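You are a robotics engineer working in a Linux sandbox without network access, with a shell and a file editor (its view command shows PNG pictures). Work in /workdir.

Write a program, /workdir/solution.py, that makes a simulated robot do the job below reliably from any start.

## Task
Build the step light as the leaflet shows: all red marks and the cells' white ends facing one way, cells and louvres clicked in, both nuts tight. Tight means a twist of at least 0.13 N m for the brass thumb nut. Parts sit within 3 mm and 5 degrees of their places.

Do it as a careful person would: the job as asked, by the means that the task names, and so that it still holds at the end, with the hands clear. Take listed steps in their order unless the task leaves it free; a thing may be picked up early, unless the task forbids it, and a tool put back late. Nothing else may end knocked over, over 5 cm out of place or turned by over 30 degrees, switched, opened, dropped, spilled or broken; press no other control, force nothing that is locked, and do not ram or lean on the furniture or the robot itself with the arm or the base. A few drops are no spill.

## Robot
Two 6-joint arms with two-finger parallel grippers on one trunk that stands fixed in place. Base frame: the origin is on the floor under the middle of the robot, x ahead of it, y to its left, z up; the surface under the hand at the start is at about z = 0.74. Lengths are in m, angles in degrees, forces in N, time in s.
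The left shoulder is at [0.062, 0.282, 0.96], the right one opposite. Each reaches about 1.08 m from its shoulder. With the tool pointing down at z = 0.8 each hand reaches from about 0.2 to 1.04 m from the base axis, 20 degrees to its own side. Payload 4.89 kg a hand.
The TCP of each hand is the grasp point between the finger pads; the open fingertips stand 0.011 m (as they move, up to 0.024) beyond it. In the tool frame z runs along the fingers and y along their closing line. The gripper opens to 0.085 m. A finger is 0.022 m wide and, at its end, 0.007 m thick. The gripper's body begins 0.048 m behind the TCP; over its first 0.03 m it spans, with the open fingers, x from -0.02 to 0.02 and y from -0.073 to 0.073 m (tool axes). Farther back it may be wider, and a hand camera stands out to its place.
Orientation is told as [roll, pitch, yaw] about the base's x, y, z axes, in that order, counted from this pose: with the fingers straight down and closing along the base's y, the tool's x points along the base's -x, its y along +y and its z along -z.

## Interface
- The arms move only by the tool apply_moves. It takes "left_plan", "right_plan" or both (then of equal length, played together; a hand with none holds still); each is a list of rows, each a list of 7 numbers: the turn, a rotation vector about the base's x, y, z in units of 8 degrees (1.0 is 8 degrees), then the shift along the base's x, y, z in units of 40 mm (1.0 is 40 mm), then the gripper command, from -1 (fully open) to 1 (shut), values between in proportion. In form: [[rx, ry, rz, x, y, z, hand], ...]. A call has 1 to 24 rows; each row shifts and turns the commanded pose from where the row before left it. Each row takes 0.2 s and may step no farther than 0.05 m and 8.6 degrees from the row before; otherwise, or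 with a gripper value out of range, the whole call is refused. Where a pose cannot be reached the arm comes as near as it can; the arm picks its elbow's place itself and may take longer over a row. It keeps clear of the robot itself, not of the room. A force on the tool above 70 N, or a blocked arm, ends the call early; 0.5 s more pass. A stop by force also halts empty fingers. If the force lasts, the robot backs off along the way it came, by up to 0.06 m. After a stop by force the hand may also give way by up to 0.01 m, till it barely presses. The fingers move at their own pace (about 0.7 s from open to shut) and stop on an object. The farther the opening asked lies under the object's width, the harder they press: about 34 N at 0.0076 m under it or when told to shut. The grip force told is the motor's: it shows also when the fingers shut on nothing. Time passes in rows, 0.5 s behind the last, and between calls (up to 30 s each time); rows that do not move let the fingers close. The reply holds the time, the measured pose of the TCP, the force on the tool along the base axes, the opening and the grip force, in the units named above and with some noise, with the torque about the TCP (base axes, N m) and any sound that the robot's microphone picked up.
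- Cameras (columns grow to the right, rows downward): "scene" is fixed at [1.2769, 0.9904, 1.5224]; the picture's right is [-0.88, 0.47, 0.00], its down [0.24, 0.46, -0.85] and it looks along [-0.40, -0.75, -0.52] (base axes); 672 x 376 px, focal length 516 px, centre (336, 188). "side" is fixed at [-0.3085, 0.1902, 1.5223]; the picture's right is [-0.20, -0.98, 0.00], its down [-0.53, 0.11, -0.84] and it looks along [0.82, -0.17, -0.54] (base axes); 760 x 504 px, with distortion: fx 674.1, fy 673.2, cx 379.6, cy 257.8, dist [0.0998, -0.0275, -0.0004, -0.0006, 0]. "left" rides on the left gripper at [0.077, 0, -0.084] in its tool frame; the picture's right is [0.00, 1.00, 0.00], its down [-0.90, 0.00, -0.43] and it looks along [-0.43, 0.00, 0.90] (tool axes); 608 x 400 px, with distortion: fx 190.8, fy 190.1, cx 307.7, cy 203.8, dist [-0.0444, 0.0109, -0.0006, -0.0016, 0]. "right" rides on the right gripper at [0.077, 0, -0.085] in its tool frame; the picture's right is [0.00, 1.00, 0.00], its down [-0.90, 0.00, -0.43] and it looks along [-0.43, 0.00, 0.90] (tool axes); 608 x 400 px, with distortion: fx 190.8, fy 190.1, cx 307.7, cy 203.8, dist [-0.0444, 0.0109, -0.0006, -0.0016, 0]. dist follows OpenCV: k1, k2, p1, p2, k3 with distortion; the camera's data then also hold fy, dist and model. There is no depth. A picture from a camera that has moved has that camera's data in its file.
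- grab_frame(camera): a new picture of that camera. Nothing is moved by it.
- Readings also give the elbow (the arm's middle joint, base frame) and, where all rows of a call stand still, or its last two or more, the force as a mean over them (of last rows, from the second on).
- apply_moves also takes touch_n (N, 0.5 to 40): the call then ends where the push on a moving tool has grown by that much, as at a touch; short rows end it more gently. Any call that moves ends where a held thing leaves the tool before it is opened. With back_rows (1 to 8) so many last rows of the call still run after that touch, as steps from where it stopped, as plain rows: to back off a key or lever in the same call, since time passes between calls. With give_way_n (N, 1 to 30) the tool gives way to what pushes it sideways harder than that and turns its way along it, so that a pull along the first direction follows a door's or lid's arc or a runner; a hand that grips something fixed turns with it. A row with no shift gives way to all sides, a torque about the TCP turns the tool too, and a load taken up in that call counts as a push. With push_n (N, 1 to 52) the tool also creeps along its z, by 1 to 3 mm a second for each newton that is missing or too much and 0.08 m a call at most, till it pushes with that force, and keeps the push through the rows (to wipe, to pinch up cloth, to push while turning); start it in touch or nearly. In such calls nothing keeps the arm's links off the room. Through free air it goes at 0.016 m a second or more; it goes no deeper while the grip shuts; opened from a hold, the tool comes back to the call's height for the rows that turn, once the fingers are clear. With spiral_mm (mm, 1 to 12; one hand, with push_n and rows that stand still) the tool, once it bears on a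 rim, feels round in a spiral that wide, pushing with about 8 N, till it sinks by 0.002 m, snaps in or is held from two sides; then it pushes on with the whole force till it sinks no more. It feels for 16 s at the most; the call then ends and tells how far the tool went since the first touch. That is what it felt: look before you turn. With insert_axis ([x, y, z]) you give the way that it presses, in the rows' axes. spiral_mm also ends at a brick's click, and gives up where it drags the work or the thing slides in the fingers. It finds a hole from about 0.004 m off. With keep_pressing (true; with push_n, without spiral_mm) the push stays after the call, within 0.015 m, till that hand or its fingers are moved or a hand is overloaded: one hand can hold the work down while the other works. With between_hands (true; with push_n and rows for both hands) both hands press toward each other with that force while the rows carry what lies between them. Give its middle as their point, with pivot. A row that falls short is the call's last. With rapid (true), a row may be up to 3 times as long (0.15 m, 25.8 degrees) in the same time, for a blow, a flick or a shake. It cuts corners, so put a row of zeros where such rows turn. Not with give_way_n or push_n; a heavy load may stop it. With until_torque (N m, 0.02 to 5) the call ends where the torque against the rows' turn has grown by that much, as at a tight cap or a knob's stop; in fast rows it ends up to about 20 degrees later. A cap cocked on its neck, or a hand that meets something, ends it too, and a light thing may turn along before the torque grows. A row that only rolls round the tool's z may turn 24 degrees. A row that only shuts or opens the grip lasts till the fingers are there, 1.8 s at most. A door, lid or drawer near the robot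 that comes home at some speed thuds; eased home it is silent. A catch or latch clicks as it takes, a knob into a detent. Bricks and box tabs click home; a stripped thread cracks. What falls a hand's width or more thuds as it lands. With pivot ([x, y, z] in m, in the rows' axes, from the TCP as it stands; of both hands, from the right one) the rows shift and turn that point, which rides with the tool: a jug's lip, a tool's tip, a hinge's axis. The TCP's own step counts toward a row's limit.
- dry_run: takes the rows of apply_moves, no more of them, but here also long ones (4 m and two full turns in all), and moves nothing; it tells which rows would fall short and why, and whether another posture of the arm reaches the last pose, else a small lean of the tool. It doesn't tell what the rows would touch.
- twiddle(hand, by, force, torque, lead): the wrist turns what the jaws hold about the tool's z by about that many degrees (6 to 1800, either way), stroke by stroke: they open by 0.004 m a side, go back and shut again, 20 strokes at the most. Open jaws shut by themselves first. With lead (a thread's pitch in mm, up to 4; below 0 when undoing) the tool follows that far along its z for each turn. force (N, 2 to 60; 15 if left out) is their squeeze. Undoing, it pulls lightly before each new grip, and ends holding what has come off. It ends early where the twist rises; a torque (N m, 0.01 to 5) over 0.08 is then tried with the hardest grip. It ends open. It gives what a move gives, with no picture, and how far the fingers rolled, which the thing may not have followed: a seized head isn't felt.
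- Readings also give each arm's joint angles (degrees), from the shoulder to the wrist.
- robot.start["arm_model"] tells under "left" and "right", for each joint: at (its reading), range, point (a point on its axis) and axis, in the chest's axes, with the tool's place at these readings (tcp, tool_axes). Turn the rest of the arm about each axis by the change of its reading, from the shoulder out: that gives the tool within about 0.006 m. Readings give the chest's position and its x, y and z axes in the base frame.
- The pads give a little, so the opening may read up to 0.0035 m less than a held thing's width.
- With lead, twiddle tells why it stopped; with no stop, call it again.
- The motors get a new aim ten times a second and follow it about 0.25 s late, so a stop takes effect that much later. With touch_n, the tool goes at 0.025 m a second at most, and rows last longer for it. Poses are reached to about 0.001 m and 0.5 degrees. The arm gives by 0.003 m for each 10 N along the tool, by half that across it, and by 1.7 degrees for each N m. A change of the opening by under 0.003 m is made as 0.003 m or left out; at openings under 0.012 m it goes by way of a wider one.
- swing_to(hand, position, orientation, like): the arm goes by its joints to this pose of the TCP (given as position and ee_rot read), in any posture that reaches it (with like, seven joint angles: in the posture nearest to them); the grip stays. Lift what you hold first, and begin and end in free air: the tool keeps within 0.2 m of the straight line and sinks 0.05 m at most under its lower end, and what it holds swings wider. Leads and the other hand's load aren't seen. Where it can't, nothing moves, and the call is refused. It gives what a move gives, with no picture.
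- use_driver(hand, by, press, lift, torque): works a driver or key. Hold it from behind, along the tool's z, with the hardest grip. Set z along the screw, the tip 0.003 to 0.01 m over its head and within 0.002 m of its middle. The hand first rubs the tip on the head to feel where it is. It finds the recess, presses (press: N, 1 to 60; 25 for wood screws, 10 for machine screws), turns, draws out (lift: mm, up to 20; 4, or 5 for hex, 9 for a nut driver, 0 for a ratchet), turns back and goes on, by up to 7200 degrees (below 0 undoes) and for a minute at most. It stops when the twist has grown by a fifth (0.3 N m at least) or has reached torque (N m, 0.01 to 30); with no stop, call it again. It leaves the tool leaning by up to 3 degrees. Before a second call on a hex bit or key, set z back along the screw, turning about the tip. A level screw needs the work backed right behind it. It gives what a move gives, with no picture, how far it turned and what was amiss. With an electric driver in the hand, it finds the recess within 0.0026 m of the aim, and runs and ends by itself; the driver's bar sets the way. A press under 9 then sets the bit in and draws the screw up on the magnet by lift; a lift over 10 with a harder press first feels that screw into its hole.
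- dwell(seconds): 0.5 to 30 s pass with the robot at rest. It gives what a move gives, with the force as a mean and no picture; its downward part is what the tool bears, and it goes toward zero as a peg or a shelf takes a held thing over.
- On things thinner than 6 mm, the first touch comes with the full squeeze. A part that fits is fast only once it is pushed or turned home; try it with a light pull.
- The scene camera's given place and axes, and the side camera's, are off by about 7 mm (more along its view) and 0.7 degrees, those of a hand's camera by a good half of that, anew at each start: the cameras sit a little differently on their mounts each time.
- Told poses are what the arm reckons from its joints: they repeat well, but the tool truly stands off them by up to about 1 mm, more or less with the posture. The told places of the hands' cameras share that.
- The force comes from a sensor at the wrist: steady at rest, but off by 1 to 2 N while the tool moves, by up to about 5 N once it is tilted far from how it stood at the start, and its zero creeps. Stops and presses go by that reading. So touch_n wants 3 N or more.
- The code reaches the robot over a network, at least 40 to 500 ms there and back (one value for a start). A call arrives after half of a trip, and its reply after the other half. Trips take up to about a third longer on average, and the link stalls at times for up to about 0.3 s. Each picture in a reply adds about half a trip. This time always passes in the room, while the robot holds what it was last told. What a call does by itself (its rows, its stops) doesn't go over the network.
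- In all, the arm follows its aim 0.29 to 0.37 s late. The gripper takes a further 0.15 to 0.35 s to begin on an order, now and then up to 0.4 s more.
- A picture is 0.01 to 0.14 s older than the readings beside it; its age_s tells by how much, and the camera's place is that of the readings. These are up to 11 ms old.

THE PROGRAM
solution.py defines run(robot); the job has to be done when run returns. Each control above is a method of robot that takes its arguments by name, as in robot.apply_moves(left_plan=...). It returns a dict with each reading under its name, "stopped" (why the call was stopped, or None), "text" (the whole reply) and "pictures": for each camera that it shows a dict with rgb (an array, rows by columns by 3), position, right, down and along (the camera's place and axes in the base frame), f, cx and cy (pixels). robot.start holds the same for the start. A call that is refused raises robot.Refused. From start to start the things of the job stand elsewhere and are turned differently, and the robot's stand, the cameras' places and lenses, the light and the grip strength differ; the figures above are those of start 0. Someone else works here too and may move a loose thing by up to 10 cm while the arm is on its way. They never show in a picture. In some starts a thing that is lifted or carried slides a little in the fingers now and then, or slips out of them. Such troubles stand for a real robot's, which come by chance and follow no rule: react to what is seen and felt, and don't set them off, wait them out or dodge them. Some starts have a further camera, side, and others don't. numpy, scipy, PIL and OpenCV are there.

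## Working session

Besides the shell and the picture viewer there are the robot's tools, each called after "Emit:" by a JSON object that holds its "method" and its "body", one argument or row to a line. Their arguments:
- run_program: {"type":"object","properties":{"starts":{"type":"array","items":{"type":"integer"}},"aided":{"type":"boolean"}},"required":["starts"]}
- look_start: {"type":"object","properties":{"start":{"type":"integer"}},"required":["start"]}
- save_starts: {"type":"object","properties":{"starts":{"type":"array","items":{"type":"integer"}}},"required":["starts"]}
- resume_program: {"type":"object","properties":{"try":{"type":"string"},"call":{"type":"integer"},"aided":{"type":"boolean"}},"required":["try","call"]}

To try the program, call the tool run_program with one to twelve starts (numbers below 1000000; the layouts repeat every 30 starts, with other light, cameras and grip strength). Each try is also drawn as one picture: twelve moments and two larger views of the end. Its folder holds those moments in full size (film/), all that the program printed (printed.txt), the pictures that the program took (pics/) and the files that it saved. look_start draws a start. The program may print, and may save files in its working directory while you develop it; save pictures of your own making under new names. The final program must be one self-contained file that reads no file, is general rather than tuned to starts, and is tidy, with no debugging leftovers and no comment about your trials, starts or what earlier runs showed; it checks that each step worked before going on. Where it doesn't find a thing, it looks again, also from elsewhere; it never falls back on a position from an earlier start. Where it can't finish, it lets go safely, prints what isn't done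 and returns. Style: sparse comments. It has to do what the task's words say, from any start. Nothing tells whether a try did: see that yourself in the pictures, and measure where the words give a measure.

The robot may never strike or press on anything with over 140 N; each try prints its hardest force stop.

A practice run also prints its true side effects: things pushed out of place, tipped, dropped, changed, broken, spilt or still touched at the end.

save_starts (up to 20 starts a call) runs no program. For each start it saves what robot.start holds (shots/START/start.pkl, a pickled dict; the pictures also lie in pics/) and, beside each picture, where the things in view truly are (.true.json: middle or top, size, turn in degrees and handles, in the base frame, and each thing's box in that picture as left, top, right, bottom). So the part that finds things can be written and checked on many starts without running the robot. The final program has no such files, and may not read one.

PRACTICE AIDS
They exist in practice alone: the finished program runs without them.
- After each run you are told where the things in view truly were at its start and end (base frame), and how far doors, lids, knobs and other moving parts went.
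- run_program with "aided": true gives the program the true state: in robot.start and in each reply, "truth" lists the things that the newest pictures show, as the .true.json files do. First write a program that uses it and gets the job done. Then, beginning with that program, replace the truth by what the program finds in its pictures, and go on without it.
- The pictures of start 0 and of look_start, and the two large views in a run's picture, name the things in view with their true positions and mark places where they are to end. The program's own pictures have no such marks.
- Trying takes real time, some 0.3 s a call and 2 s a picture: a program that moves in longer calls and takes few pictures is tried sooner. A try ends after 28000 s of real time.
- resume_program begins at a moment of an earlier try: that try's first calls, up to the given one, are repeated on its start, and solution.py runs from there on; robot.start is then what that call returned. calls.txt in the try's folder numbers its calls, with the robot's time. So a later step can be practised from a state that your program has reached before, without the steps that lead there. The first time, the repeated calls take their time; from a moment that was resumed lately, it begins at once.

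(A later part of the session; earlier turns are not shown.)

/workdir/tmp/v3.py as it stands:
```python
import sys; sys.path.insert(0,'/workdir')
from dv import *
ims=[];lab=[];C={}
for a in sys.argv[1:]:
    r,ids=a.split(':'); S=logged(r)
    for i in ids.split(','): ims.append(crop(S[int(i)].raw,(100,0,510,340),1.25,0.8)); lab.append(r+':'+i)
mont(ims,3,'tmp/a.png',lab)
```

Emit:
{"method": "run_program", "body": {
  "starts": [72,73,74,75,76,77,78,79,80,81,82,83],
  "aided": true
}}

```text
start 72: the simulator could not run this start; take another

start 73: the program ran to its end; ended at 1408 s after 452 calls; force stops 0; side effects: none; picture: runs/018_start73/film.png
truly, at the start (base frame, m): step light housing middle [0.734, 0.251, 0.769], turned 4.0 degrees; green lamp board middle [0.952, 0.37, 0.751], turned -128.0 degrees; white reflector middle [1.009, 0.326, 0.755], turned -128.0 degrees; blue lens middle [1.066, 0.282, 0.753], turned -128.0 degrees; step light cover middle [0.824, 0.131, 0.757], turned -132.0 degrees; green cell middle [0.618, 0.09, 0.753], turned -140.0 degrees; green cell middle [0.645, 0.058, 0.753], turned -140.0 degrees; green cell middle [0.672, 0.025, 0.753], turned -140.0 degrees; brass thumb nut middle [0.632, -0.041, 0.746], turned -126.0 degrees; brass thumb nut middle [0.577, 0.142, 0.746], turned -30.0 degrees; black louvre middle [0.927, 0.112, 0.745], turned -27.0 degrees; black louvre middle [0.934, 0.025, 0.745], turned -59.0 degrees; black louvre middle [0.558, -0.112, 0.745], turned -85.0 degrees; black louvre middle [0.807, -0.195, 0.745], turned -39.0 degrees; cell rest middle [0.645, 0.058, 0.746], turned -140.0 degrees
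truly, at the end (base frame, m): step light housing middle [0.734, 0.25, 0.769], turned 4.0 degrees; green lamp board middle [0.734, 0.25, 0.765], turned -176.0 degrees; white reflector middle [0.734, 0.251, 0.772], turned -176.0 degrees; blue lens middle [0.733, 0.251, 0.78], turned -176.0 degrees; step light cover middle [0.733, 0.25, 0.775], turned 4.0 degrees; green cell middle [0.791, 0.254, 0.755], turned 4.0 degrees; green cell middle [0.734, 0.25, 0.755], turned 4.0 degrees; green cell middle [0.677, 0.247, 0.755], turned 4.0 degrees; brass thumb nut middle [0.633, 0.244, 0.794], turned -112.0 degrees; brass thumb nut middle [0.834, 0.257, 0.794], turned -14.0 degrees; black louvre middle [0.715, 0.249, 0.793], turned 4.0 degrees; black louvre middle [0.787, 0.254, 0.793], turned 4.0 degrees; black louvre middle [0.679, 0.247, 0.793], turned 4.0 degrees; black louvre middle [0.751, 0.252, 0.793], turned 4.0 degrees
the lens has slipped out of the fingers; trying again
the fingers did not get the lens; trying again
The step light is built.

start 74: the program ran to its end; ended at 1027 s after 460 calls; force stops 0; side effects: none; picture: runs/018_start74/film.png
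truly, at the start (base frame, m): step light housing middle [0.761, 0.191, 0.769], turned -37.0 degrees; green lamp board middle [0.948, 0.3, 0.751], turned -120.0 degrees; white reflector middle [1.01, 0.263, 0.755], turned -120.0 degrees; blue lens middle [1.072, 0.227, 0.753], turned -120.0 degrees; step light cover middle [0.873, 0.042, 0.757], turned -128.0 degrees; green cell middle [0.645, 0.012, 0.753], turned -129.0 degrees; green cell middle [0.678, -0.015, 0.753], turned -129.0 degrees; green cell middle [0.711, -0.041, 0.753], turned -129.0 degrees; brass thumb nut middle [0.524, -0.107, 0.746], turned -120.0 degrees; brass thumb nut middle [0.706, -0.11, 0.746], turned 69.0 degrees; black louvre middle [0.766, -0.141, 0.745], turned 97.0 degrees; black louvre middle [0.668, 0.129, 0.745], turned 121.0 degrees; black louvre middle [0.713, -0.224, 0.745], turned 24.0 degrees; black louvre middle [0.59, -0.058, 0.745], turned 137.0 degrees; cell rest middle [0.677, -0.014, 0.746], turned -129.0 degrees; parts rest middle [1.01, 0.263, 0.745], turned -120.0 degrees
truly, at the end (base frame, m): step light housing middle [0.76, 0.192, 0.769], turned -37.0 degrees; green lamp board middle [0.76, 0.192, 0.765], turned 144.0 degrees; white reflector middle [0.76, 0.192, 0.772], turned 144.0 degrees; blue lens middle [1.072, 0.227, 0.753], turned -120.0 degrees; step light cover middle [0.873, 0.042, 0.757], turned -128.0 degrees; green cell middle [0.806, 0.158, 0.756], turned -36.0 degrees; green cell middle [0.76, 0.192, 0.755], turned -36.0 degrees; green cell middle [0.714, 0.226, 0.755], turned -37.0 degrees; brass thumb nut middle [0.524, -0.107, 0.746], turned -120.0 degrees; brass thumb nut middle [0.706, -0.11, 0.746], turned 69.0 degrees; black louvre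 middle [0.766, -0.141, 0.745], turned 97.0 degrees; black louvre middle [0.668, 0.129, 0.745], turned 121.0 degrees; black louvre middle [0.713, -0.224, 0.745], turned 24.0 degrees; black louvre middle [0.59, -0.058, 0.745], turned 137.0 degrees
the cell has slipped out of the fingers; trying again
the reflector has slipped out of the fingers; trying again
the lens cannot be brought within reach; trying again
the lens cannot be found; trying again
the lens cannot be found; trying again
the lens cannot be found; trying again
the lens cannot be found; trying again
the lens cannot be found; trying again
the lens cannot be found; trying again
the lens cannot be found; trying again
the lens cannot be found; trying again
the lens cannot be found; trying again
the lens cannot be found; trying again
the lens cannot be found; trying again
the lens cannot be found; trying again
the lens cannot be found
giving up
Not done: lens, cover, louvre, louvre, louvre, louvre, nut, nut

start 75: the program ran to its end; ended at 1703 s after 786 calls; force stops 0; side effects: none; picture: runs/018_start75/film.png
truly, at the start (base frame, m): step light housing middle [0.7, 0.116, 0.769], turned 61.0 degrees; green lamp board middle [0.926, 0.149, 0.751], turned -121.0 degrees; white reflector middle [0.988, 0.111, 0.755], turned -121.0 degrees; blue lens middle [1.049, 0.074, 0.753], turned -121.0 degrees; step light cover middle [0.845, -0.051, 0.757], turned -37.0 degrees; green cell middle [0.683, -0.142, 0.753], turned -134.0 degrees; green cell middle [0.713, -0.171, 0.753], turned -134.0 degrees; green cell middle [0.743, -0.201, 0.753], turned -134.0 degrees; brass thumb nut middle [0.635, -0.119, 0.746], turned -64.0 degrees; brass thumb nut middle [0.665, -0.249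, 0.746], turned 45.0 degrees; black louvre middle [0.704, -0.306, 0.745], turned -118.0 degrees; black louvre middle [0.626, -0.214, 0.745], turned 133.0 degrees; black louvre middle [0.835, -0.159, 0.745], turned 57.0 degrees; black louvre middle [0.563, -0.018, 0.745], turned 19.0 degrees; cell rest middle [0.712, -0.171, 0.746], turned -134.0 degrees; parts rest middle [0.988, 0.111, 0.745], turned -121.0 degrees
truly, at the end (base frame, m): step light housing middle [0.702, 0.117, 0.769], turned 61.0 degrees; green lamp board middle [0.702, 0.116, 0.765], turned -119.0 degrees; white reflector middle [0.702, 0.116, 0.772], turned -119.0 degrees; blue lens middle [0.702, 0.116, 0.78], turned -119.0 degrees; step light cover middle [0.626, 0.224, 0.757], turned 60.0 degrees; green cell middle [0.73, 0.166, 0.755], turned 61.0 degrees; green cell middle [0.702, 0.117, 0.755], turned 61.0 degrees; green cell middle [0.674, 0.067, 0.755], turned 61.0 degrees; brass thumb nut middle [0.635, -0.119, 0.746], turned -64.0 degrees; brass thumb nut middle [0.665, -0.249, 0.746], turned 45.0 degrees; black louvre middle [0.704, -0.306, 0.745], turned -118.0 degrees; black louvre middle [0.626, -0.214, 0.745], turned 133.0 degrees; black louvre middle [0.835, -0.159, 0.745], turned 57.0 degrees; black louvre middle [0.563, -0.018, 0.745], turned 19.0 degrees
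the cell has slipped out of the fingers; trying again
the board has slipped out of the fingers; trying again
the fingers did not get the board; trying again
the fingers did not get the board; trying again
the board lies otherwise than expected; trying again
the reflector is not where it was; trying again
the reflector has slipped out of the fingers; trying again
the cover has slipped out of the fingers; trying again
the cover has slid in the fingers; trying again
the cover is not where it was; trying again
the cover does not go in; trying again
the cover is not where it was; trying again
the cover has slid in the fingers; trying again
the cover is not where it was; trying again
the cover has slid in the fingers; trying again
the cover is not where it was; trying again
the cover does not go in; trying again
the cover is not where it was; trying again
the cover does not go in; trying again
the cover is not where it was; trying again
the cover cannot be found
giving up
Not done: cover, louvre, louvre, louvre, louvre, nut, nut

start 76: the program ran to its end; ended at 548 s after 253 calls; force stops 0; side effects: none; picture: runs/018_start76/film.png
truly, at the start (base frame, m): step light housing middle [0.714, 0.152, 0.769], turned -51.0 degrees; green lamp board middle [0.875, 0.292, 0.751], turned -106.0 degrees; white reflector middle [0.944, 0.272, 0.755], turned -106.0 degrees; blue lens middle [1.013, 0.251, 0.753], turned -106.0 degrees; step light cover middle [0.839, -0.001, 0.757], turned 49.0 degrees; green cell middle [0.599, -0.004, 0.753], turned -131.0 degrees; green cell middle [0.631, -0.031, 0.753], turned -131.0 degrees; green cell middle [0.663, -0.059, 0.753], turned -131.0 degrees; brass thumb nut middle [0.696, 0.018, 0.746], turned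 -7.0 degrees; brass thumb nut middle [0.624, -0.179, 0.746], turned 115.0 degrees; black louvre middle [0.928, -0.039, 0.745], turned -2.0 degrees; black louvre middle [0.744, -0.123, 0.745], turned -151.0 degrees; black louvre middle [0.627, -0.317, 0.745], turned -177.0 degrees; black louvre middle [0.683, -0.227, 0.745], turned 77.0 degrees; cell rest middle [0.63, -0.031, 0.746], turned -131.0 degrees
truly, at the end (base frame, m): step light housing middle [0.714, 0.152, 0.769], turned -51.0 degrees; green lamp board middle [0.714, 0.153, 0.765], turned 129.0 degrees; white reflector middle [0.713, 0.153, 0.772], turned 129.0 degrees; blue lens middle [1.013, 0.251, 0.753], turned -106.0 degrees; step light cover middle [0.839, -0.001, 0.757], turned 49.0 degrees; green cell middle [0.678, 0.197, 0.755], turned -50.0 degrees; green cell middle [0.714, 0.153, 0.755], turned -50.0 degrees; green cell middle [0.75, 0.108, 0.755], turned -50.0 degrees; brass thumb nut middle [0.696, 0.018, 0.746], turned -7.0 degrees; brass thumb nut middle [0.624, -0.179, 0.746], turned 115.0 degrees; black louvre middle [0.928, -0.039, 0.745], turned -2.0 degrees; black louvre middle [0.744, -0.123, 0.745], turned -151.0 degrees; black louvre middle [0.627, -0.317, 0.745], turned -177.0 degrees; black louvre middle [0.683, -0.227, 0.745], turned 77.0 degrees
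the board has slipped out of the fingers; trying again
the reflector has slipped out of the fingers; trying again
the lens cannot be brought within reach; trying again
the lens cannot be brought within reach; trying again
the lens cannot be brought within reach; trying again
the lens cannot be brought within reach; trying again
the lens cannot be brought within reach; trying again
the lens cannot be brought within reach; trying again
the lens cannot be brought within reach; trying again
the lens cannot be brought within reach; trying again
the lens cannot be brought within reach; trying again
the lens cannot be brought within reach; trying again
the lens cannot be brought within reach; trying again
the lens cannot be brought within reach; trying again
the lens cannot be brought within reach; trying again
the lens cannot be brought within reach
giving up
Not done: lens, cover, louvre, louvre, louvre, louvre, nut, nut

start 77: the program ran to its end; ended at 1891 s after 861 calls; force stops 0; side effects: none; picture: runs/018_start77/film.png
truly, at the start (base frame, m): step light housing middle [0.648, 0.128, 0.769], turned -86.0 degrees; green lamp board middle [0.855, 0.341, 0.751], turned -156.0 degrees; white reflector middle [0.884, 0.275, 0.755], turned -156.0 degrees; blue lens middle [0.913, 0.209, 0.753], turned -156.0 degrees; step light cover middle [0.861, -0.018, 0.757], turned -66.0 degrees; green cell middle [0.639, -0.123, 0.753], turned -134.0 degrees; green cell middle [0.67, -0.152, 0.753], turned -134.0 degrees; green cell middle [0.7, -0.181, 0.753], turned -134.0 degrees; brass thumb nut middle [0.675, -0.319, 0.746], turned 48.0 degrees; brass thumb nut middle [0.468, -0.164, 0.746], turned -107.0 degrees; black louvre middle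 [0.586, -0.02, 0.745], turned -38.0 degrees; black louvre middle [0.723, -0.051, 0.745], turned 66.0 degrees; black louvre middle [0.548, -0.123, 0.745], turned -155.0 degrees; black louvre middle [0.529, 0.0, 0.745], turned 158.0 degrees; cell rest middle [0.669, -0.151, 0.746], turned -134.0 degrees; parts rest middle [0.884, 0.275, 0.745], turned -156.0 degrees
truly, at the end (base frame, m): step light housing middle [0.648, 0.129, 0.769], turned -86.0 degrees; green lamp board middle [0.648, 0.128, 0.765], turned 94.0 degrees; white reflector middle [0.648, 0.129, 0.772], turned 94.0 degrees; blue lens middle [0.648, 0.129, 0.78], turned 94.0 degrees; step light cover middle [0.648, 0.128, 0.775], turned -86.0 degrees; green cell middle [0.649, 0.129, 0.755], turned -86.0 degrees; green cell middle [0.645, 0.185, 0.755], turned -86.0 degrees; green cell middle [0.652, 0.072, 0.755], turned -86.0 degrees; brass thumb nut middle [0.675, -0.319, 0.746], turned 48.0 degrees; brass thumb nut middle [0.468, -0.164, 0.746], turned -107.0 degrees; black louvre middle [0.73, 0.144, 0.745], turned -47.0 degrees; black louvre middle [0.647, 0.146, 0.793], turned -86.0 degrees; black louvre middle [0.649, 0.11, 0.793], turned -86.0 degrees; black louvre middle [0.644, 0.182, 0.793], turned -86.0 degrees
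the cell has slipped out of the fingers; trying again
the board has slipped out of the fingers; trying again
the reflector has slipped out of the fingers; trying again
the cover is no longer under the hand; trying again
the cover has slipped out of the fingers; trying again
the louvre has slipped out of the fingers; trying again
the louvre has slid in the fingers; trying again
the louvre has slipped out of the fingers; trying again
the louvre cannot be brought within reach; trying again
the louvre cannot be brought within reach; trying again
the louvre cannot be found; trying again
the louvre cannot be found; trying again
the louvre cannot be brought within reach; trying again
the louvre cannot be brought within reach; trying again
the louvre cannot be brought within reach; trying again
the louvre cannot be found; trying again
the louvre cannot be found; trying again
the louvre cannot be found; trying again
the louvre cannot be brought within reach; trying again
the louvre cannot be brought within reach; trying again
the louvre cannot be brought within reach
giving up
Not done: louvre, nut, nut

start 78: the program ran to its end; ended at 1394 s after 497 calls; force stops 0; side effects: none; picture: runs/018_start78/film.png
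truly, at the start (base frame, m): step light housing middle [0.698, 0.086, 0.769], turned -126.0 degrees; green lamp board middle [0.862, 0.28, 0.751], turned -125.0 degrees; white reflector middle [0.921, 0.239, 0.755], turned -125.0 degrees; blue lens middle [0.98, 0.198, 0.753], turned -125.0 degrees; step light cover middle [0.896, -0.082, 0.757], turned 58.0 degrees; green cell middle [0.561, -0.018, 0.753], turned -129.0 degrees; green cell middle [0.593, -0.044, 0.753], turned -129.0 degrees; green cell middle [0.626, -0.071, 0.753], turned -129.0 degrees; brass thumb nut middle [0.74, -0.111, 0.746], turned -57.0 degrees; brass thumb nut middle [0.482, -0.078, 0.746], turned 141.0 degrees; black louvre middle [0.752, -0.014, 0.745], turned -115.0 degrees; black louvre middle [0.669, -0.133, 0.745], turned -96.0 degrees; black louvre middle [0.647, -0.248, 0.745], turned 115.0 degrees; black louvre middle [0.537, -0.185, 0.745], turned 114.0 degrees; parts rest middle [0.921, 0.239, 0.745], turned -125.0 degrees; cell rest middle [0.593, -0.044, 0.746], turned -129.0 degrees
truly, at the end (base frame, m): step light housing middle [0.691, 0.092, 0.769], turned -126.0 degrees; green lamp board middle [0.691, 0.091, 0.765], turned -126.0 degrees; white reflector middle [0.691, 0.091, 0.772], turned -126.0 degrees; blue lens middle [0.691, 0.091, 0.78], turned -126.0 degrees; step light cover middle [0.691, 0.092, 0.775], turned -126.0 degrees; green cell middle [0.724, 0.138, 0.756], turned -126.0 degrees; green cell middle [0.691, 0.092, 0.755], turned -126.0 degrees; green cell middle [0.658, 0.046, 0.755], turned -126.0 degrees; brass thumb nut middle [0.75, 0.174, 0.794], turned 15.0 degrees; brass thumb nut middle [0.632, 0.01, 0.794], turned -156.0 degrees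; black louvre middle [0.659, 0.048, 0.793], turned -126.0 degrees; black louvre middle [0.701, 0.107, 0.793], turned -126.0 degrees; black louvre middle [0.723, 0.136, 0.793], turned -126.0 degrees; black louvre middle [0.68, 0.077, 0.793], turned -126.0 degrees
the cell has slipped out of the fingers; trying again
the board has slipped out of the fingers; trying again
the fingers did not get the board; trying again
the board lies otherwise than expected; trying again
the board lies otherwise than expected; trying again
the board is not where it was; trying again
the lens has slipped out of the fingers; trying again
the louvre has slipped out of the fingers; trying again
the louvre is no longer under the hand; trying again
the louvre has slipped out of the fingers; trying again
The step light is built.

start 79: the program ran to its end; ended at 1228 s after 438 calls; force stops 0; side effects: none; picture: runs/018_start79/film.png
truly, at the start (base frame, m): step light housing middle [0.748, 0.035, 0.769], turned 52.0 degrees; green lamp board middle [0.849, 0.314, 0.751], turned -112.0 degrees; white reflector middle [0.916, 0.287, 0.755], turned -112.0 degrees; blue lens middle [0.983, 0.261, 0.753], turned -112.0 degrees; step light cover middle [0.857, -0.013, 0.757], turned -145.0 degrees; green cell middle [0.625, -0.088, 0.753], turned -142.0 degrees; green cell middle [0.651, -0.121, 0.753], turned -142.0 degrees; green cell middle [0.677, -0.154, 0.753], turned -142.0 degrees; brass thumb nut middle [0.725, 0.152, 0.746], turned 119.0 degrees; brass thumb nut middle [0.738, -0.168, 0.746], turned -141.0 degrees; black louvre middle [0.544, -0.227, 0.745], turned -46.0 degrees; black louvre middle [0.743, -0.262, 0.745], turned -139.0 degrees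; black louvre middle [0.847, -0.178, 0.745], turned 120.0 degrees; black louvre middle [0.773, -0.339, 0.745], turned 35.0 degrees; cell rest middle [0.65, -0.12, 0.746], turned -142.0 degrees; parts rest middle [0.916, 0.287, 0.745], turned -112.0 degrees
truly, at the end (base frame, m): step light housing middle [0.746, 0.035, 0.769], turned 52.0 degrees; green lamp board middle [0.747, 0.035, 0.765], turned -128.0 degrees; white reflector middle [0.746, 0.036, 0.772], turned -128.0 degrees; blue lens middle [0.746, 0.036, 0.78], turned -128.0 degrees; step light cover middle [0.745, 0.035, 0.775], turned 52.0 degrees; green cell middle [0.711, -0.009, 0.755], turned 51.0 degrees; green cell middle [0.782, 0.08, 0.755], turned 52.0 degrees; green cell middle [0.746, 0.035, 0.756], turned 51.0 degrees; brass thumb nut middle [0.684, -0.044, 0.794], turned 156.0 degrees; brass thumb nut middle [0.809, 0.115, 0.794], turned -63.0 degrees; black louvre middle [0.734, 0.021, 0.793], turned 51.0 degrees; black louvre middle [0.779, 0.077, 0.793], turned 52.0 degrees; black louvre middle [0.756, 0.049, 0.793], turned 51.0 degrees; black louvre middle [0.712, -0.007, 0.793], turned 52.0 degrees
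the cell has slipped out of the fingers; trying again
the cell has slipped out of the fingers; trying again
the cover has slipped out of the fingers; trying again
the nut is no longer under the hand; trying again
the nut has slipped out of the fingers; trying again
The step light is built.

start 80: the program ran to its end; ended at 1621 s after 749 calls; force stops 0; side effects: none; picture: runs/018_start80/film.png
truly, at the start (base frame, m): step light housing middle [0.712, 0.03, 0.769], turned -44.0 degrees; green lamp board middle [0.889, 0.292, 0.751], turned -113.0 degrees; white reflector middle [0.955, 0.264, 0.755], turned -113.0 degrees; blue lens middle [1.021, 0.236, 0.753], turned -113.0 degrees; step light cover middle [0.974, -0.059, 0.757], turned -129.0 degrees; green cell middle [0.621, -0.006, 0.753], turned -134.0 degrees; green cell middle [0.652, -0.035, 0.753], turned -134.0 degrees; green cell middle [0.682, -0.065, 0.753], turned -134.0 degrees; brass thumb nut middle [0.839, -0.287, 0.746], turned 144.0 degrees; brass thumb nut middle [0.786, -0.301, 0.746], turned -139.0 degrees; black louvre middle [0.697, -0.18, 0.745], turned -172.0 degrees; black louvre middle [0.782, 0.079, 0.745], turned 136.0 degrees; black louvre middle [0.613, -0.19, 0.745], turned -87.0 degrees; black louvre middle [0.502, -0.053, 0.745], turned -18.0 degrees; cell rest middle [0.651, -0.035, 0.746], turned -134.0 degrees; parts rest middle [0.955, 0.264, 0.745], turned -113.0 degrees
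truly, at the end (base frame, m): step light housing middle [0.712, 0.029, 0.769], turned -44.0 degrees; green lamp board middle [0.712, 0.03, 0.765], turned 136.0 degrees; white reflector middle [0.712, 0.029, 0.772], turned 136.0 degrees; blue lens middle [0.712, 0.03, 0.78], turned 136.0 degrees; step light cover middle [0.712, 0.03, 0.775], turned -44.0 degrees; green cell middle [0.753, -0.011, 0.755], turned -44.0 degrees; green cell middle [0.712, 0.029, 0.755], turned -44.0 degrees; green cell middle [0.671, 0.069, 0.755], turned -44.0 degrees; brass thumb nut middle [0.839, -0.287, 0.746], turned 144.0 degrees; brass thumb nut middle [0.786, -0.301, 0.746], turned -139.0 degrees; black louvre middle [0.7, 0.042, 0.793], turned -44.0 degrees; black louvre middle [0.769, 0.077, 0.745], turned -35.0 degrees; black louvre middle [0.725, 0.017, 0.793], turned -45.0 degrees; black louvre middle [0.674, 0.067, 0.793], turned -44.0 degrees
the cell has slipped out of the fingers; trying again
the board has slipped out of the fingers; trying again
the lens has slipped out of the fingers; trying again
the cover has slipped out of the fingers; trying again
the louvre has slipped out of the fingers; trying again
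the louvre has slipped out of the fingers; trying again
the louvre cannot be brought within reach; trying again
the louvre cannot be found; trying again
the louvre cannot be found; trying again
the louvre cannot be found; trying again
the louvre cannot be found; trying again
the louvre cannot be found; trying again
the louvre cannot be found; trying again
the louvre cannot be found; trying again
the louvre cannot be found; trying again
the louvre cannot be found; trying again
the louvre cannot be found; trying again
the louvre cannot be found; trying again
the louvre cannot be found
giving up
Not done: louvre, nut, nut

start 81: the simulator could not run this start; take another

start 82: the program ran to its end; ended at 1436 s after 527 calls; force stops 0; side effects: none; picture: runs/018_start82/film.png
truly, at the start (base frame, m): step light housing middle [0.527, 0.037, 0.769], turned 73.0 degrees; green lamp board middle [0.946, 0.296, 0.751], turned -145.0 degrees; white reflector middle [0.988, 0.237, 0.755], turned -145.0 degrees; blue lens middle [1.029, 0.178, 0.753], turned -145.0 degrees; step light cover middle [0.768, 0.058, 0.757], turned -132.0 degrees; green cell middle [0.601, -0.099, 0.753], turned -117.0 degrees; green cell middle [0.638, -0.118, 0.753], turned -117.0 degrees; green cell middle [0.675, -0.137, 0.753], turned -117.0 degrees; brass thumb nut middle [0.496, -0.162, 0.746], turned -177.0 degrees; brass thumb nut middle [0.835, 0.01, 0.746], turned -111.0 degrees; black louvre middle [0.634, -0.257, 0.745], turned 140.0 degrees; black louvre middle [0.814, -0.071, 0.745], turned 161.0 degrees; black louvre middle [0.524, -0.216, 0.745], turned 108.0 degrees; black louvre middle [0.802, -0.159, 0.745], turned -126.0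 degrees; cell rest middle [0.637, -0.117, 0.746], turned -117.0 degrees; step light leaflet middle [0.967, -0.3, 0.873], turned -140.0 degrees
truly, at the end (base frame, m): step light housing middle [0.526, 0.037, 0.769], turned 73.0 degrees; green lamp board middle [0.526, 0.037, 0.765], turned 73.0 degrees; white reflector middle [0.526, 0.037, 0.772], turned 73.0 degrees; blue lens middle [0.525, 0.037, 0.78], turned 73.0 degrees; step light cover middle [0.525, 0.037, 0.775], turned 73.0 degrees; green cell middle [0.542, 0.092, 0.755], turned 73.0 degrees; green cell middle [0.526, 0.037, 0.756], turned 73.0 degrees; green cell middle [0.509, -0.017, 0.755], turned 74.0 degrees; brass thumb nut middle [0.496, -0.059, 0.794], turned -146.0 degrees; brass thumb nut middle [0.555, 0.134, 0.794], turned -17.0 degrees; black louvre middle [0.51, -0.014, 0.793], turned 73.0 degrees; black louvre middle [0.531, 0.055, 0.793], turned 74.0 degrees; black louvre middle [0.52, 0.02, 0.793], turned 73.0 degrees; black louvre middle [0.541, 0.089, 0.793], turned 73.0 degrees
the cell has slipped out of the fingers; trying again
the cell has slid in the fingers; trying again
the cell has slid in the fingers; trying again
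the cell has slid in the fingers; trying again
the fingers did not get the cell; trying again
the cell has slipped out of the fingers; trying again
the cell has slipped out of the fingers; trying again
the reflector has slipped out of the fingers; trying again
the louvre has slipped out of the fingers; trying again
the nut has slipped out of the fingers; trying again
The step light is built.

start 83: the program ran to its end; ended at 1913 s after 774 calls; force stops 0; side effects: none; picture: runs/018_start83/film.png
truly, at the start (base frame, m): step light housing middle [0.746, 0.044, 0.769], turned -139.0 degrees; green lamp board middle [0.915, 0.331, 0.751], turned -141.0 degrees; white reflector middle [0.96, 0.275, 0.755], turned -141.0 degrees; blue lens middle [1.005, 0.219, 0.753], turned -141.0 degrees; step light cover middle [0.868, -0.057, 0.757], turned -109.0 degrees; green cell middle [0.708, -0.131, 0.753], turned -149.0 degrees; green cell middle [0.73, -0.167, 0.753], turned -149.0 degrees; green cell middle [0.751, -0.203, 0.753], turned -149.0 degrees; brass thumb nut middle [0.587, -0.135, 0.746], turned 122.0 degrees; brass thumb nut middle [0.653, 0.049, 0.746], turned 38.0 degrees; black louvre middle [0.503, -0.105, 0.745], turned -81.0 degrees; black louvre middle [0.579, -0.298, 0.745], turned 68.0 degrees; black louvre middle [0.691, -0.269, 0.745], turned -50.0 degrees; black louvre middle [0.61, -0.063, 0.745], turned -105.0 degrees; cell rest middle [0.729, -0.166, 0.746], turned -149.0 degrees
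truly, at the end (base frame, m): step light housing middle [0.739, 0.041, 0.769], turned -138.0 degrees; green lamp board middle [0.739, 0.041, 0.765], turned -139.0 degrees; white reflector middle [0.739, 0.041, 0.772], turned -138.0 degrees; blue lens middle [0.739, 0.041, 0.78], turned -139.0 degrees; step light cover middle [0.738, 0.041, 0.775], turned -138.0 degrees; green cell middle [0.782, 0.079, 0.755], turned -138.0 degrees; green cell middle [0.739, 0.041, 0.755], turned -138.0 degrees; green cell middle [0.697, 0.003, 0.755], turned -138.0 degrees; brass thumb nut middle [0.587, -0.135, 0.746], turned 122.0 degrees; brass thumb nut middle [0.653, 0.049, 0.746], turned 38.0 degrees; black louvre middle [0.708, 0.096, 0.75], turned 41.0 degrees; black louvre middle [0.779, 0.077, 0.793], turned -139.0 degrees; black louvre middle [0.752, 0.053, 0.793], turned -139.0 degrees; black louvre middle [0.725, 0.029, 0.793], turned -139.0 degrees
the cell does not go in; trying again
the board has slipped out of the fingers; trying again
the cover has slipped out of the fingers; trying again
the louvre has slipped out of the fingers; trying again
the louvre has slipped out of the fingers; trying again
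the louvre is not where it was; trying again
the louvre cannot be brought within reach; trying again
the louvre cannot be brought within reach; trying again
the louvre cannot be brought within reach; trying again
the louvre cannot be brought within reach; trying again
the louvre cannot be brought within reach; trying again
the louvre cannot be brought within reach; trying again
the louvre cannot be brought within reach; trying again
the louvre cannot be brought within reach; trying again
the louvre cannot be brought within reach; trying again
the louvre cannot be found; trying again
the louvre cannot be found; trying again
the louvre cannot be brought within reach; trying again
the louvre cannot be brought within reach
giving up
Not done: louvre, nut, nut
```

```bash
cd /workdir; python3 stats.py 018 900 | sed 's/has slipped out of fingers/SLIP/g; s/cannot be brought within reach/NOREACH/g; s/cannot be found/NOTFOUND/g'; grep -n -A22 "FILL lens" runs/018_start76/trace.txt | head -50 | cut -c1-200
```

```text
018_start72 t=167.8 the cell has slipped out of the fingers; trying ag | cel INJ <72:cell SLIP>
018_start73 t=1408.2 The step light is built. | celx3 boa ref slide INJ <178:lens SLIP> <192:fingers did not get lens> len cov lou relay lou relay lou relay lou nut!10x2 nutx2
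018_start74 t=1026.7 Not done: lens, cover, louvre, louvre, louvre, lou | INJ <52:cell SLIP> celx3 boa slide INJ <160:reflector SLIP> ref relay slidex2 <186:lens NOREACH> <207:lens NOTFOUND> <228:lens NOTFOUND> <249:lens NOTFOUND> <270:lens NOTFOUND> <291:lens NOTFOUND> <312:lens NOTFOUND> <333:lens NOTFOUND> <354:lens NOTFOUND> <375:lens NOTFOUND> <396:lens NOTFOUND> <417:lens NOTFOUND> <438:lens NOTFOUND> <459:lens NOTFOUND>
018_start75 t=1702.9 Not done: cover, louvre, louvre, louvre, louvre, n | cel INJ <72:cell SLIP> cel cel!3 cel INJ <144:board SLIP> <160:fingers did not get board> <176:fingers did not get board> relay slide <194:board lies otherwise than expected> boa slide <227:reflector is not where it was> INJ <242:reflector SLIP> ref slide len INJ <314:cover SLIP> <352:cover has slid in fingers> <362:cover is not where it was> cov!25 cov!26x3 cov!25 <444:cover does not go in> <455:cover is not where it was> <491:cover has slid in fingers> <501:cover is not where it was> <547:cover has slid in fingers> <557:cover is not where it was> cov!25x5 <645:cover does not go in> <654:cover is not where it was> cov!25x5 <740:cover does not go in> <749:cover is not where it was> <785:cover NOTFOUND>
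018_start76 t=548.3 Not done: lens, cover, louvre, louvre, louvre, lou | celx3 INJ <129:board SLIP> boa INJ <166:reflector SLIP> ref relay slidex2 <194:lens NOREACH> relay slidex2 <198:lens NOREACH> relay slidex2 <203:lens NOREACH> slide relay slide <211:lens NOREACH> relay slidex2 <216:lens NOREACH> relay slidex2 <220:lens NOREACH> relay slidex2 <224:lens NOREACH> relay slidex2 <228:lens NOREACH> relay slidex2 <232:lens NOREACH> relay slidex2 <236:lens NOREACH> relay slidex2 <240:lens NOREACH> relay slidex2 <244:lens NOREACH> relay slidex2 <248:lens NOREACH> relay slidex2 <252:lens NOREACH>
018_start77 t=1890.4 Not done: louvre, nut, nut | celx2 INJ <97:cell SLIP> cel INJ <135:board SLIP> boa INJ <172:reflector SLIP> ref len <228:cover is no longer under hand> INJ <243:cover SLIP> cov!6 cov lou INJ <313:louvre SLIP> lou!4 <340:louvre has slid in fingers> loux2 relay INJ <417:louvre SLIP> relay slidex2 <452:louvre NOREACH> relay slidex2 <486:louvre NOREACH> <520:louvre NOTFOUND> <554:louvre NOTFOUND> relay slidex2 <588:louvre NOREACH> relay slidex2 <622:louvre NOREACH> relay slidex2 <656:louvre NOREACH> <690:louvre NOTFOUND> <724:louvre NOTFOUND> <758:louvre NOTFOUND> relay slidex2 <792:louvre NOREACH> relay slidex2 <826:lou
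018_start78 t=1394.3 The step light is built. | celx2 INJ <88:cell SLIP> relay cel INJ <144:board SLIP> relay <159:fingers did not get board> relay slide <168:board lies otherwise than expected> relay slide <170:board lies otherwise than expected> relay slide <179:board is not where it was> relay slide boa ref INJ <246:lens SLIP> len cov INJ <304:louvre SLIP> <315:louvre is no longer under hand> loux2 INJ <383:louvre SLIP> loux2 nutx2
018_start79 t=1228.3 The step light is built. | cel INJ <72:cell SLIP> cel relay INJ <110:cell SLIP> cel boa ref slide len INJ <219:cover SLIP> cov loux4 <352:nut is no longer under hand> nut INJ <396:nut SLIP> nut
018_start80 t=1621.0 Not done: louvre, nut, nut | INJ <52:cell SLIP> celx2 relay cel INJ <148:board SLIP> boa ref slide INJ <213:lens SLIP> len INJ <255:cover SLIP> lou INJ <295:louvre SLIP> loux2 relay INJ <356:louvre SLIP> relay slidex2 <362:louvre NOREACH> <396:louvre NOTFOUND> <426:louvre NOTFOUND> <462:louvre NOTFOUND> <492:louvre NOTFOUND> <522:louvre NOTFOUND> <552:louvre NOTFOUND> <582:louvre NOTFOUND> <616:louvre NOTFOUND> <646:louvre NOTFOUND> <680:louvre NOTFOUND> <714:louvre NOTFOUND> <748:louvre NOTFOUND>
018_start81 t=107.6  | 
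018_start82 t=1436.1 The step light is built. | INJ <46:cell SLIP> <65:cell has slid in fingers> <84:cell has slid in fingers> <103:cell has slid in fingers> <119:fingers did not get cell> cel <155:cell SLIP> cel relay INJ <192:cell SLIP> cel boa INJ <253:reflector SLIP> ref relay len cov loux3 INJ <421:louvre SLIP> lou nut <488:nut SLIP> nut
018_start83 t=1913.0 Not done: louvre, nut, nut | cel cel!3x2 cel!2x2 cel!1 <146:cell does not go in> celx2 INJ <206:board SLIP> boa ref relay len INJ <302:cover SLIP> INJ <318:louvre SLIP> lou INJ <384:louvre SLIP> loux2 <445:louvre is not where it was> relay slidex2 <450:louvre NOREACH> relay slidex2 <479:louvre NOREACH> relay slidex2 <507:louvre NOREACH> relay slidex2 <529:louvre NOREACH> relay slidex2 <561:louvre NOREACH> relay slidex2 <583:louvre NOREACH> relay slidex2 <605:louvre NOREACH> relay slidex2 <627:louvre NOREACH> relay slidex2 <649:louvre NOREACH> <685:louvre NOTFOUND> <721:louvre NOTFOUND> relay slidex2 <744:louvre c
338:[194] FILL lens@0
339-[194] RELAY lens[1012.91  250.65  750.01   73.63    2.02    6.58] 
340-[194]   relay -> False
341-[194] SLIDE lens[1012.91  250.65  750.01   73.63    2.02    6.58] 
342-[194]   slide -> False
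343-[194] SLIDE lens[1012.91  250.65  750.01   73.63    2.02    6.58] 
344-[194]   slide -> False
345-[194] TROUBLE in fill the lens cannot be brought within reach
346:[194] FILL lens@0
347-[194] FIND_AGAIN lens[1012.91  250.65  750.01   73.63    2.02    6.58]
348-[195]     apply l 10  t=432.2 [928.2 229.3 930.7] [0.1, -0.2, -92.2] F [-0.97, -0.35, 1.0] M [0.06, -0.13, 0.01] w 85.1 0.1 
349-[196]     frame left # 59
350-[197]     apply l 3  t=434.6 [928.7 246.1 930.3] [0.4, 0.2, -92.1] F [-0.22, -0.2, 0.16] M [0.11, -0.06, 0.03] w 85.1 0.0 
351-[198]     frame left # 60
352-[198]  askew [59, 60] 0.98 [1012.19  255.22  752.19   71.65   -0.28    0.13] 0.98 [1010.4   254.61  755.54   72.31   -0.64    0.33] 0.97 [1009.07  253.71  759.12   73.86    1.93   -0.7 ]
353-[198]   fit 73 lens [59, 60] [1012.9   251.66  751.12   73.27    0.45    2.87] d [-3.15 -1.8  -1.09  2.84  0.13  1.62] sup 0.99 n 304 err [0.25 0.24 0.24]
354-[198]   fit 74 lens [59, 60] [1012.81  251.64  751.35   73.32    0.53    2.71] d [-2.04 -3.21 -4.21  2.62 -0.42  1.03] sup 0.99 n 304 err [0.25 0.23 0.23]
355-[198]   fit 75 lens [59, 60] [1012.7   251.6   751.61   73.39    0.69    2.54] d [-1.29 -4.06 -7.48  2.75  2.11 -0.51] sup 0.99 n 304 err [0.24 0.23 0.23]
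356-[198]   fit 76 lens [59, 60] [1012.78  251.57  751.61   73.43   -0.      0.  ] d [-0.01 -0.08  0.    0.    0.    0.03] sup 1.00 n 304 err [0.1  0.05 0.05]
357-[198]   fit 77 lens [59, 60] [1048.92  377.93  754.46   74.97    4.95    5.56] d [  2.89 -11.45   3.82   6.26  -4.35 -10.91] sup 0.40 n 203 err [0.58 1.29 1.18]
358-[198]   fit 78 lens [59, 60] [1021.21  333.57  792.06   76.22   10.43   22.33] d [-0.77 -3.48 -5.86 13.84  6.56  0.52] sup 0.53 n 244 err [0.96 1.86 1.02]
359-[198]   fit 79 lens [59, 60] [994.65 177.05 740.79  73.86   1.1   -0.62] d [-0.15 -1.69  1.79  0.09  0.58 -0.91] sup 0.54 n 304 err [0.59 0.9  0.5 ]
360-[198]   fit 80 lens [59, 60] [994.75 176.4  740.    73.42   0.    -0.  ] d [-0.6  -0.28  0.   -0.   -0.   -0.44] sup 0.54 n 304 err [0.49 0.1  0.11]
361-[198]   fit 81 lens [59, 60] [987.07 179.15 761.69  73.4    3.43  11.86] d [-0.05 -3.35 -2.53 11.4  -1.09  0.67] sup 0.50 n 304 err [0.62 1.42 0.81]
362-[198]   fit 82 lens [59, 60] [1036.77  320.26  742.17   72.98   -0.86    1.11] d [ 1.94  0.61  0.44  0.06 -2.7   3.21] sup 0.54 n 298 err [0.69 0.88 0.48]
363-[198] CHECK_NEIGHBOURS lens[1012.78  251.57  751.61   73.43   -0.      0.  ] 
364-[198]  found lens[1012.78  251.57  751.61   73.43   -0.      0.  ]
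365-[198] RELAY lens[1012.78  251.57  751.61   73.43   -0.      0.  ] 
366-[198]   relay -> False
367-[198] SLIDE lens[1012.78  251.57  751.61   73.43   -0.      0.  ] 
368-[198]   slide -> False
--
372:[198] FILL lens@0
373-[198] FIND_AGAIN lens[1012.78  251.57  751.61   73.43   -0.      0.  ]
374-[199]     apply l 24  t=444.4 [941.3 295.7 930. ] [-0.2, 0.1, 77.1] F [-0.6, -0.5, 0.4] M [0.07, -0.08, 0.02] w 85.1 0.1 
375-[200]     apply l 4  t=446.1 [941.2 298.5 930.6] [-0.2, 0.1, 87.8] F [-0.49, -0.54, 0.11] M [0.11, -0.1, 0.01] w 85.1 0.0 
376-[201]     frame left # 61
377-[202]     apply l 3  t=448.2 [939.8 287.  929.5] [-0.2, 0.1, 87.8] F [-0.25, 0.06, 0.63] M [0.01, -0.03, 0.03] w 85.1 0.1 
378-[203]     frame left # 62
379-[203]  askew [61, 62] 0.92 [1011.51  253.82  753.96   72.65   -2.62    0.51] 0.66 [1027.43  321.4   777.39   69.68    7.63   12.36] 0.65 [1038.43  321.04  739.88   69.77    5.88    3.65]
380-[203]   fit 83 lens [61, 62] [1012.1   250.36  751.69   73.58   -0.13    1.02] d [-3.02 -1.58 -2.41  1.21 -2.23  0.95] sup 0.99 n 304 err [0.16 0.19 0.15]
381-[203]   fit 84 lens [61, 62] [1012.08  250.22  751.69   73.68   -0.      0.  ] d [-0.13 -0.03 -0.    0.    0.    0.11] sup 0.99 n 304 err [0.09 0.05 0.05]
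382-[203]   fit 85 lens [61, 62] [1026.34  323.05  776.17   73.01    5.43   23.21] d [ 1.09  1.24 -1.62  9.58  5.44  2.37] sup 0.56 n 259 err [0.68 1.7  0.79]
383-[203]   fit 86 lens [61, 62] [1034.87  319.9   742.12   73.14   -1.4     3.  ] d [-2.14  3.15  2.11 -2.93  6.69  3.17] sup 0.60 n 281 err [0.78 0.75 0.39]
384-[203]   fit 87 lens [61, 62] [1027.7   323.33  771.51   73.18    4.92   20.68] d [ 1.5   0.87 -1.64 11.62  6.03  0.68] sup 0.57 n 261 err [0.68 1.63 0.77]
385-[203]   fit 88 lens [61, 62] [981.26 172.67 780.12  74.09   7.73  23.48] d [ 1.89  0.14 -0.89 14.19 -0.94 -4.64] sup 0.62 n 225 err [0.9  1.73 0.8 ]
386-[203]   fit 89 lens [61, 62] [983.55 197.72 798.99  73.49   8.79  30.74] d [ 3.33  2.49 -3.66 17.74 -6.12 -3.35] sup 0.68 n 247 err [1.29 1.82 0.69]
387-[203] CHECK_NEIGHBOURS lens[1012.08  250.22  751.69   73.68   -0.      0.  ] 
388-[203]  found lens[1012.08  250.22  751.69   73.68   -0.      0.  ]
389-[203] RELAY lens[1012.08  250.22  751.69   73.68   -0.      0.  ] 
```

```bash
cd /workdir && for a in "77 417" "80 356" "83 384" "83 445" "75 314"; do set -- $a; echo "== $1"; awk -v n=$2 -F'[][]' '$2>=n && $2<=n+14' runs/018_start$1/trace.txt | grep -v "apply\| fit " | cut -c1-230 | head -12; done
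```

```text
== 77
[417] INJECT at row 3
[417] TROUBLE in fill the louvre has slipped out of the fingers
[418] FILL louvre@54
[418] FIND_AGAIN louvre[709.01 132.27 740.   -86.2    0.     0.  ]
[420]     frame left # 113
[422]     frame left # 114
[422]  askew [113, 114] 0.68 [646.85 110.25 791.11 -80.83   3.29   1.22] 0.67 [647.15 145.49 787.4  -88.04  -0.    -0.  ] 0.67 [644.32 181.58 785.93 -84.28   0.01  -0.  ]
[425]     frame right # 115
[427]     frame right # 116
[429]     frame right # 117
== 80
[356] INJECT at row 4
[356] TROUBLE in set_down the louvre has slipped out of the fingers
[356] TROUBLE in relay the louvre has slipped out of the fingers
[356] TROUBLE in fill the louvre has slipped out of the fingers
[357] FILL louvre@54
[357] FIND_AGAIN louvre[825.22  49.64 740.   134.4    0.     0.  ]
[360]     frame left # 97
[362]     frame left # 98
[362]  askew [97, 98] 0.71 [726.54  18.34 795.82 -46.4   -1.17   1.46] 0.69 [702.78  43.11 796.73 -45.19  -0.38   0.11] 0.67 [698.85  40.97 783.67 -38.73  -0.82  -1.51]
[362] CHECK_NEIGHBOURS louvre[689.52  34.55 770.   -41.88  -6.66   4.3 ] 
[362]  found louvre[689.52  34.55 770.   -41.88  -6.66   4.3 ]
[362] RELAY louvre[689.52  34.55 770.   -41.88  -6.66   4.3 ] 
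== 83
[384] INJECT at row 1
[384] TROUBLE in lower the louvre has slipped out of the fingers
[384] TROUBLE in fill the louvre has slipped out of the fingers
[385] FILL louvre@-18
[385] FIND_AGAIN louvre[ 752.08   52.99  740.   -138.55    0.      0.  ]
[388]     frame left # 99
[390]     frame left # 100
[390]  askew [99, 100] 0.99 [ 606.48  -63.12  740.51 -100.16    2.27   -5.52] 0.99 [608.92 -60.59 744.49 -98.72   2.45  -7.39] 0.98 [ 606.89  -62.81  741.22 -103.52    1.08   -2.69]
[390] CHECK_NEIGHBOURS louvre[ 733.8    62.92  786.1  -138.     -0.      0.  ] 
[390]  found louvre[ 733.8    62.92  786.1  -138.     -0.      0.  ]
[390] PICK louvre[ 733.8    62.92  786.1  -138.     -0.      0.  ] left cost 3.7 hold [  0.     0.    22.17 180.     0.     0.  ]
[392]     frame left # 101
== 83
[445]     frame left # 113
[445] TROUBLE in pick the louvre is not where it was
[445] TROUBLE in fill the louvre is not where it was
[445] FILL louvre@54
[445] FIND_AGAIN louvre[ 613.7   -85.85  760.84 -127.34  -15.62  -16.36]
[448]     frame right # 114
[450]     frame right # 115
[450]  askew [114, 115] 0.73 [ 720.91   24.56  794.93 -148.4    -2.82   -3.19] 0.68 [718.69  23.43 783.93  40.36  -6.46   6.02] 0.67 [720.62  24.68 781.37  38.79  -7.78   5.3 ]
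[450] CHECK_NEIGHBOURS louvre[737.03  34.26 767.28  42.62  -3.88   5.19] 
[450]  found louvre[737.03  34.26 767.28  42.62  -3.88   5.19]
[450] RELAY louvre[737.03  34.26 767.28  42.62  -3.88   5.19] 
[450]   relay -> False
== 75
[314] INJECT at row 3
[314] TROUBLE in lower the cover has slipped out of the fingers
[314] TROUBLE in fill the cover has slipped out of the fingers
[315] FILL cover@0
[315] FIND_AGAIN cover[702.01 115.86 740.    60.73   0.     0.  ]
[318]     frame left # 91
[320]     frame left # 92
[320]  askew [91, 92] 0.49 [683.29 279.26 742.39 -55.98   6.69  -7.98] 0.45 [647.27 242.42 747.72 -21.71   2.3    7.8 ] 0.43 [ 613.92  234.82  780.67 -119.01    6.1    -8.19]
[323]     frame right # 93
[325]     frame right # 94
[327]     frame right # 95
```

```bash
cd /workdir && python3 tmp/v3.py 018_start77:112,113,114 018_start80:96,97,98 018_start83:113,114,115 018_start75:91,92,101
```

```text
bash: 24308 Killed                     python3 tmp/v3.py 018_start77:112,113,114 018_start80:96,97,98 018_start83:113,114,115 018_start75:91,92,101
```

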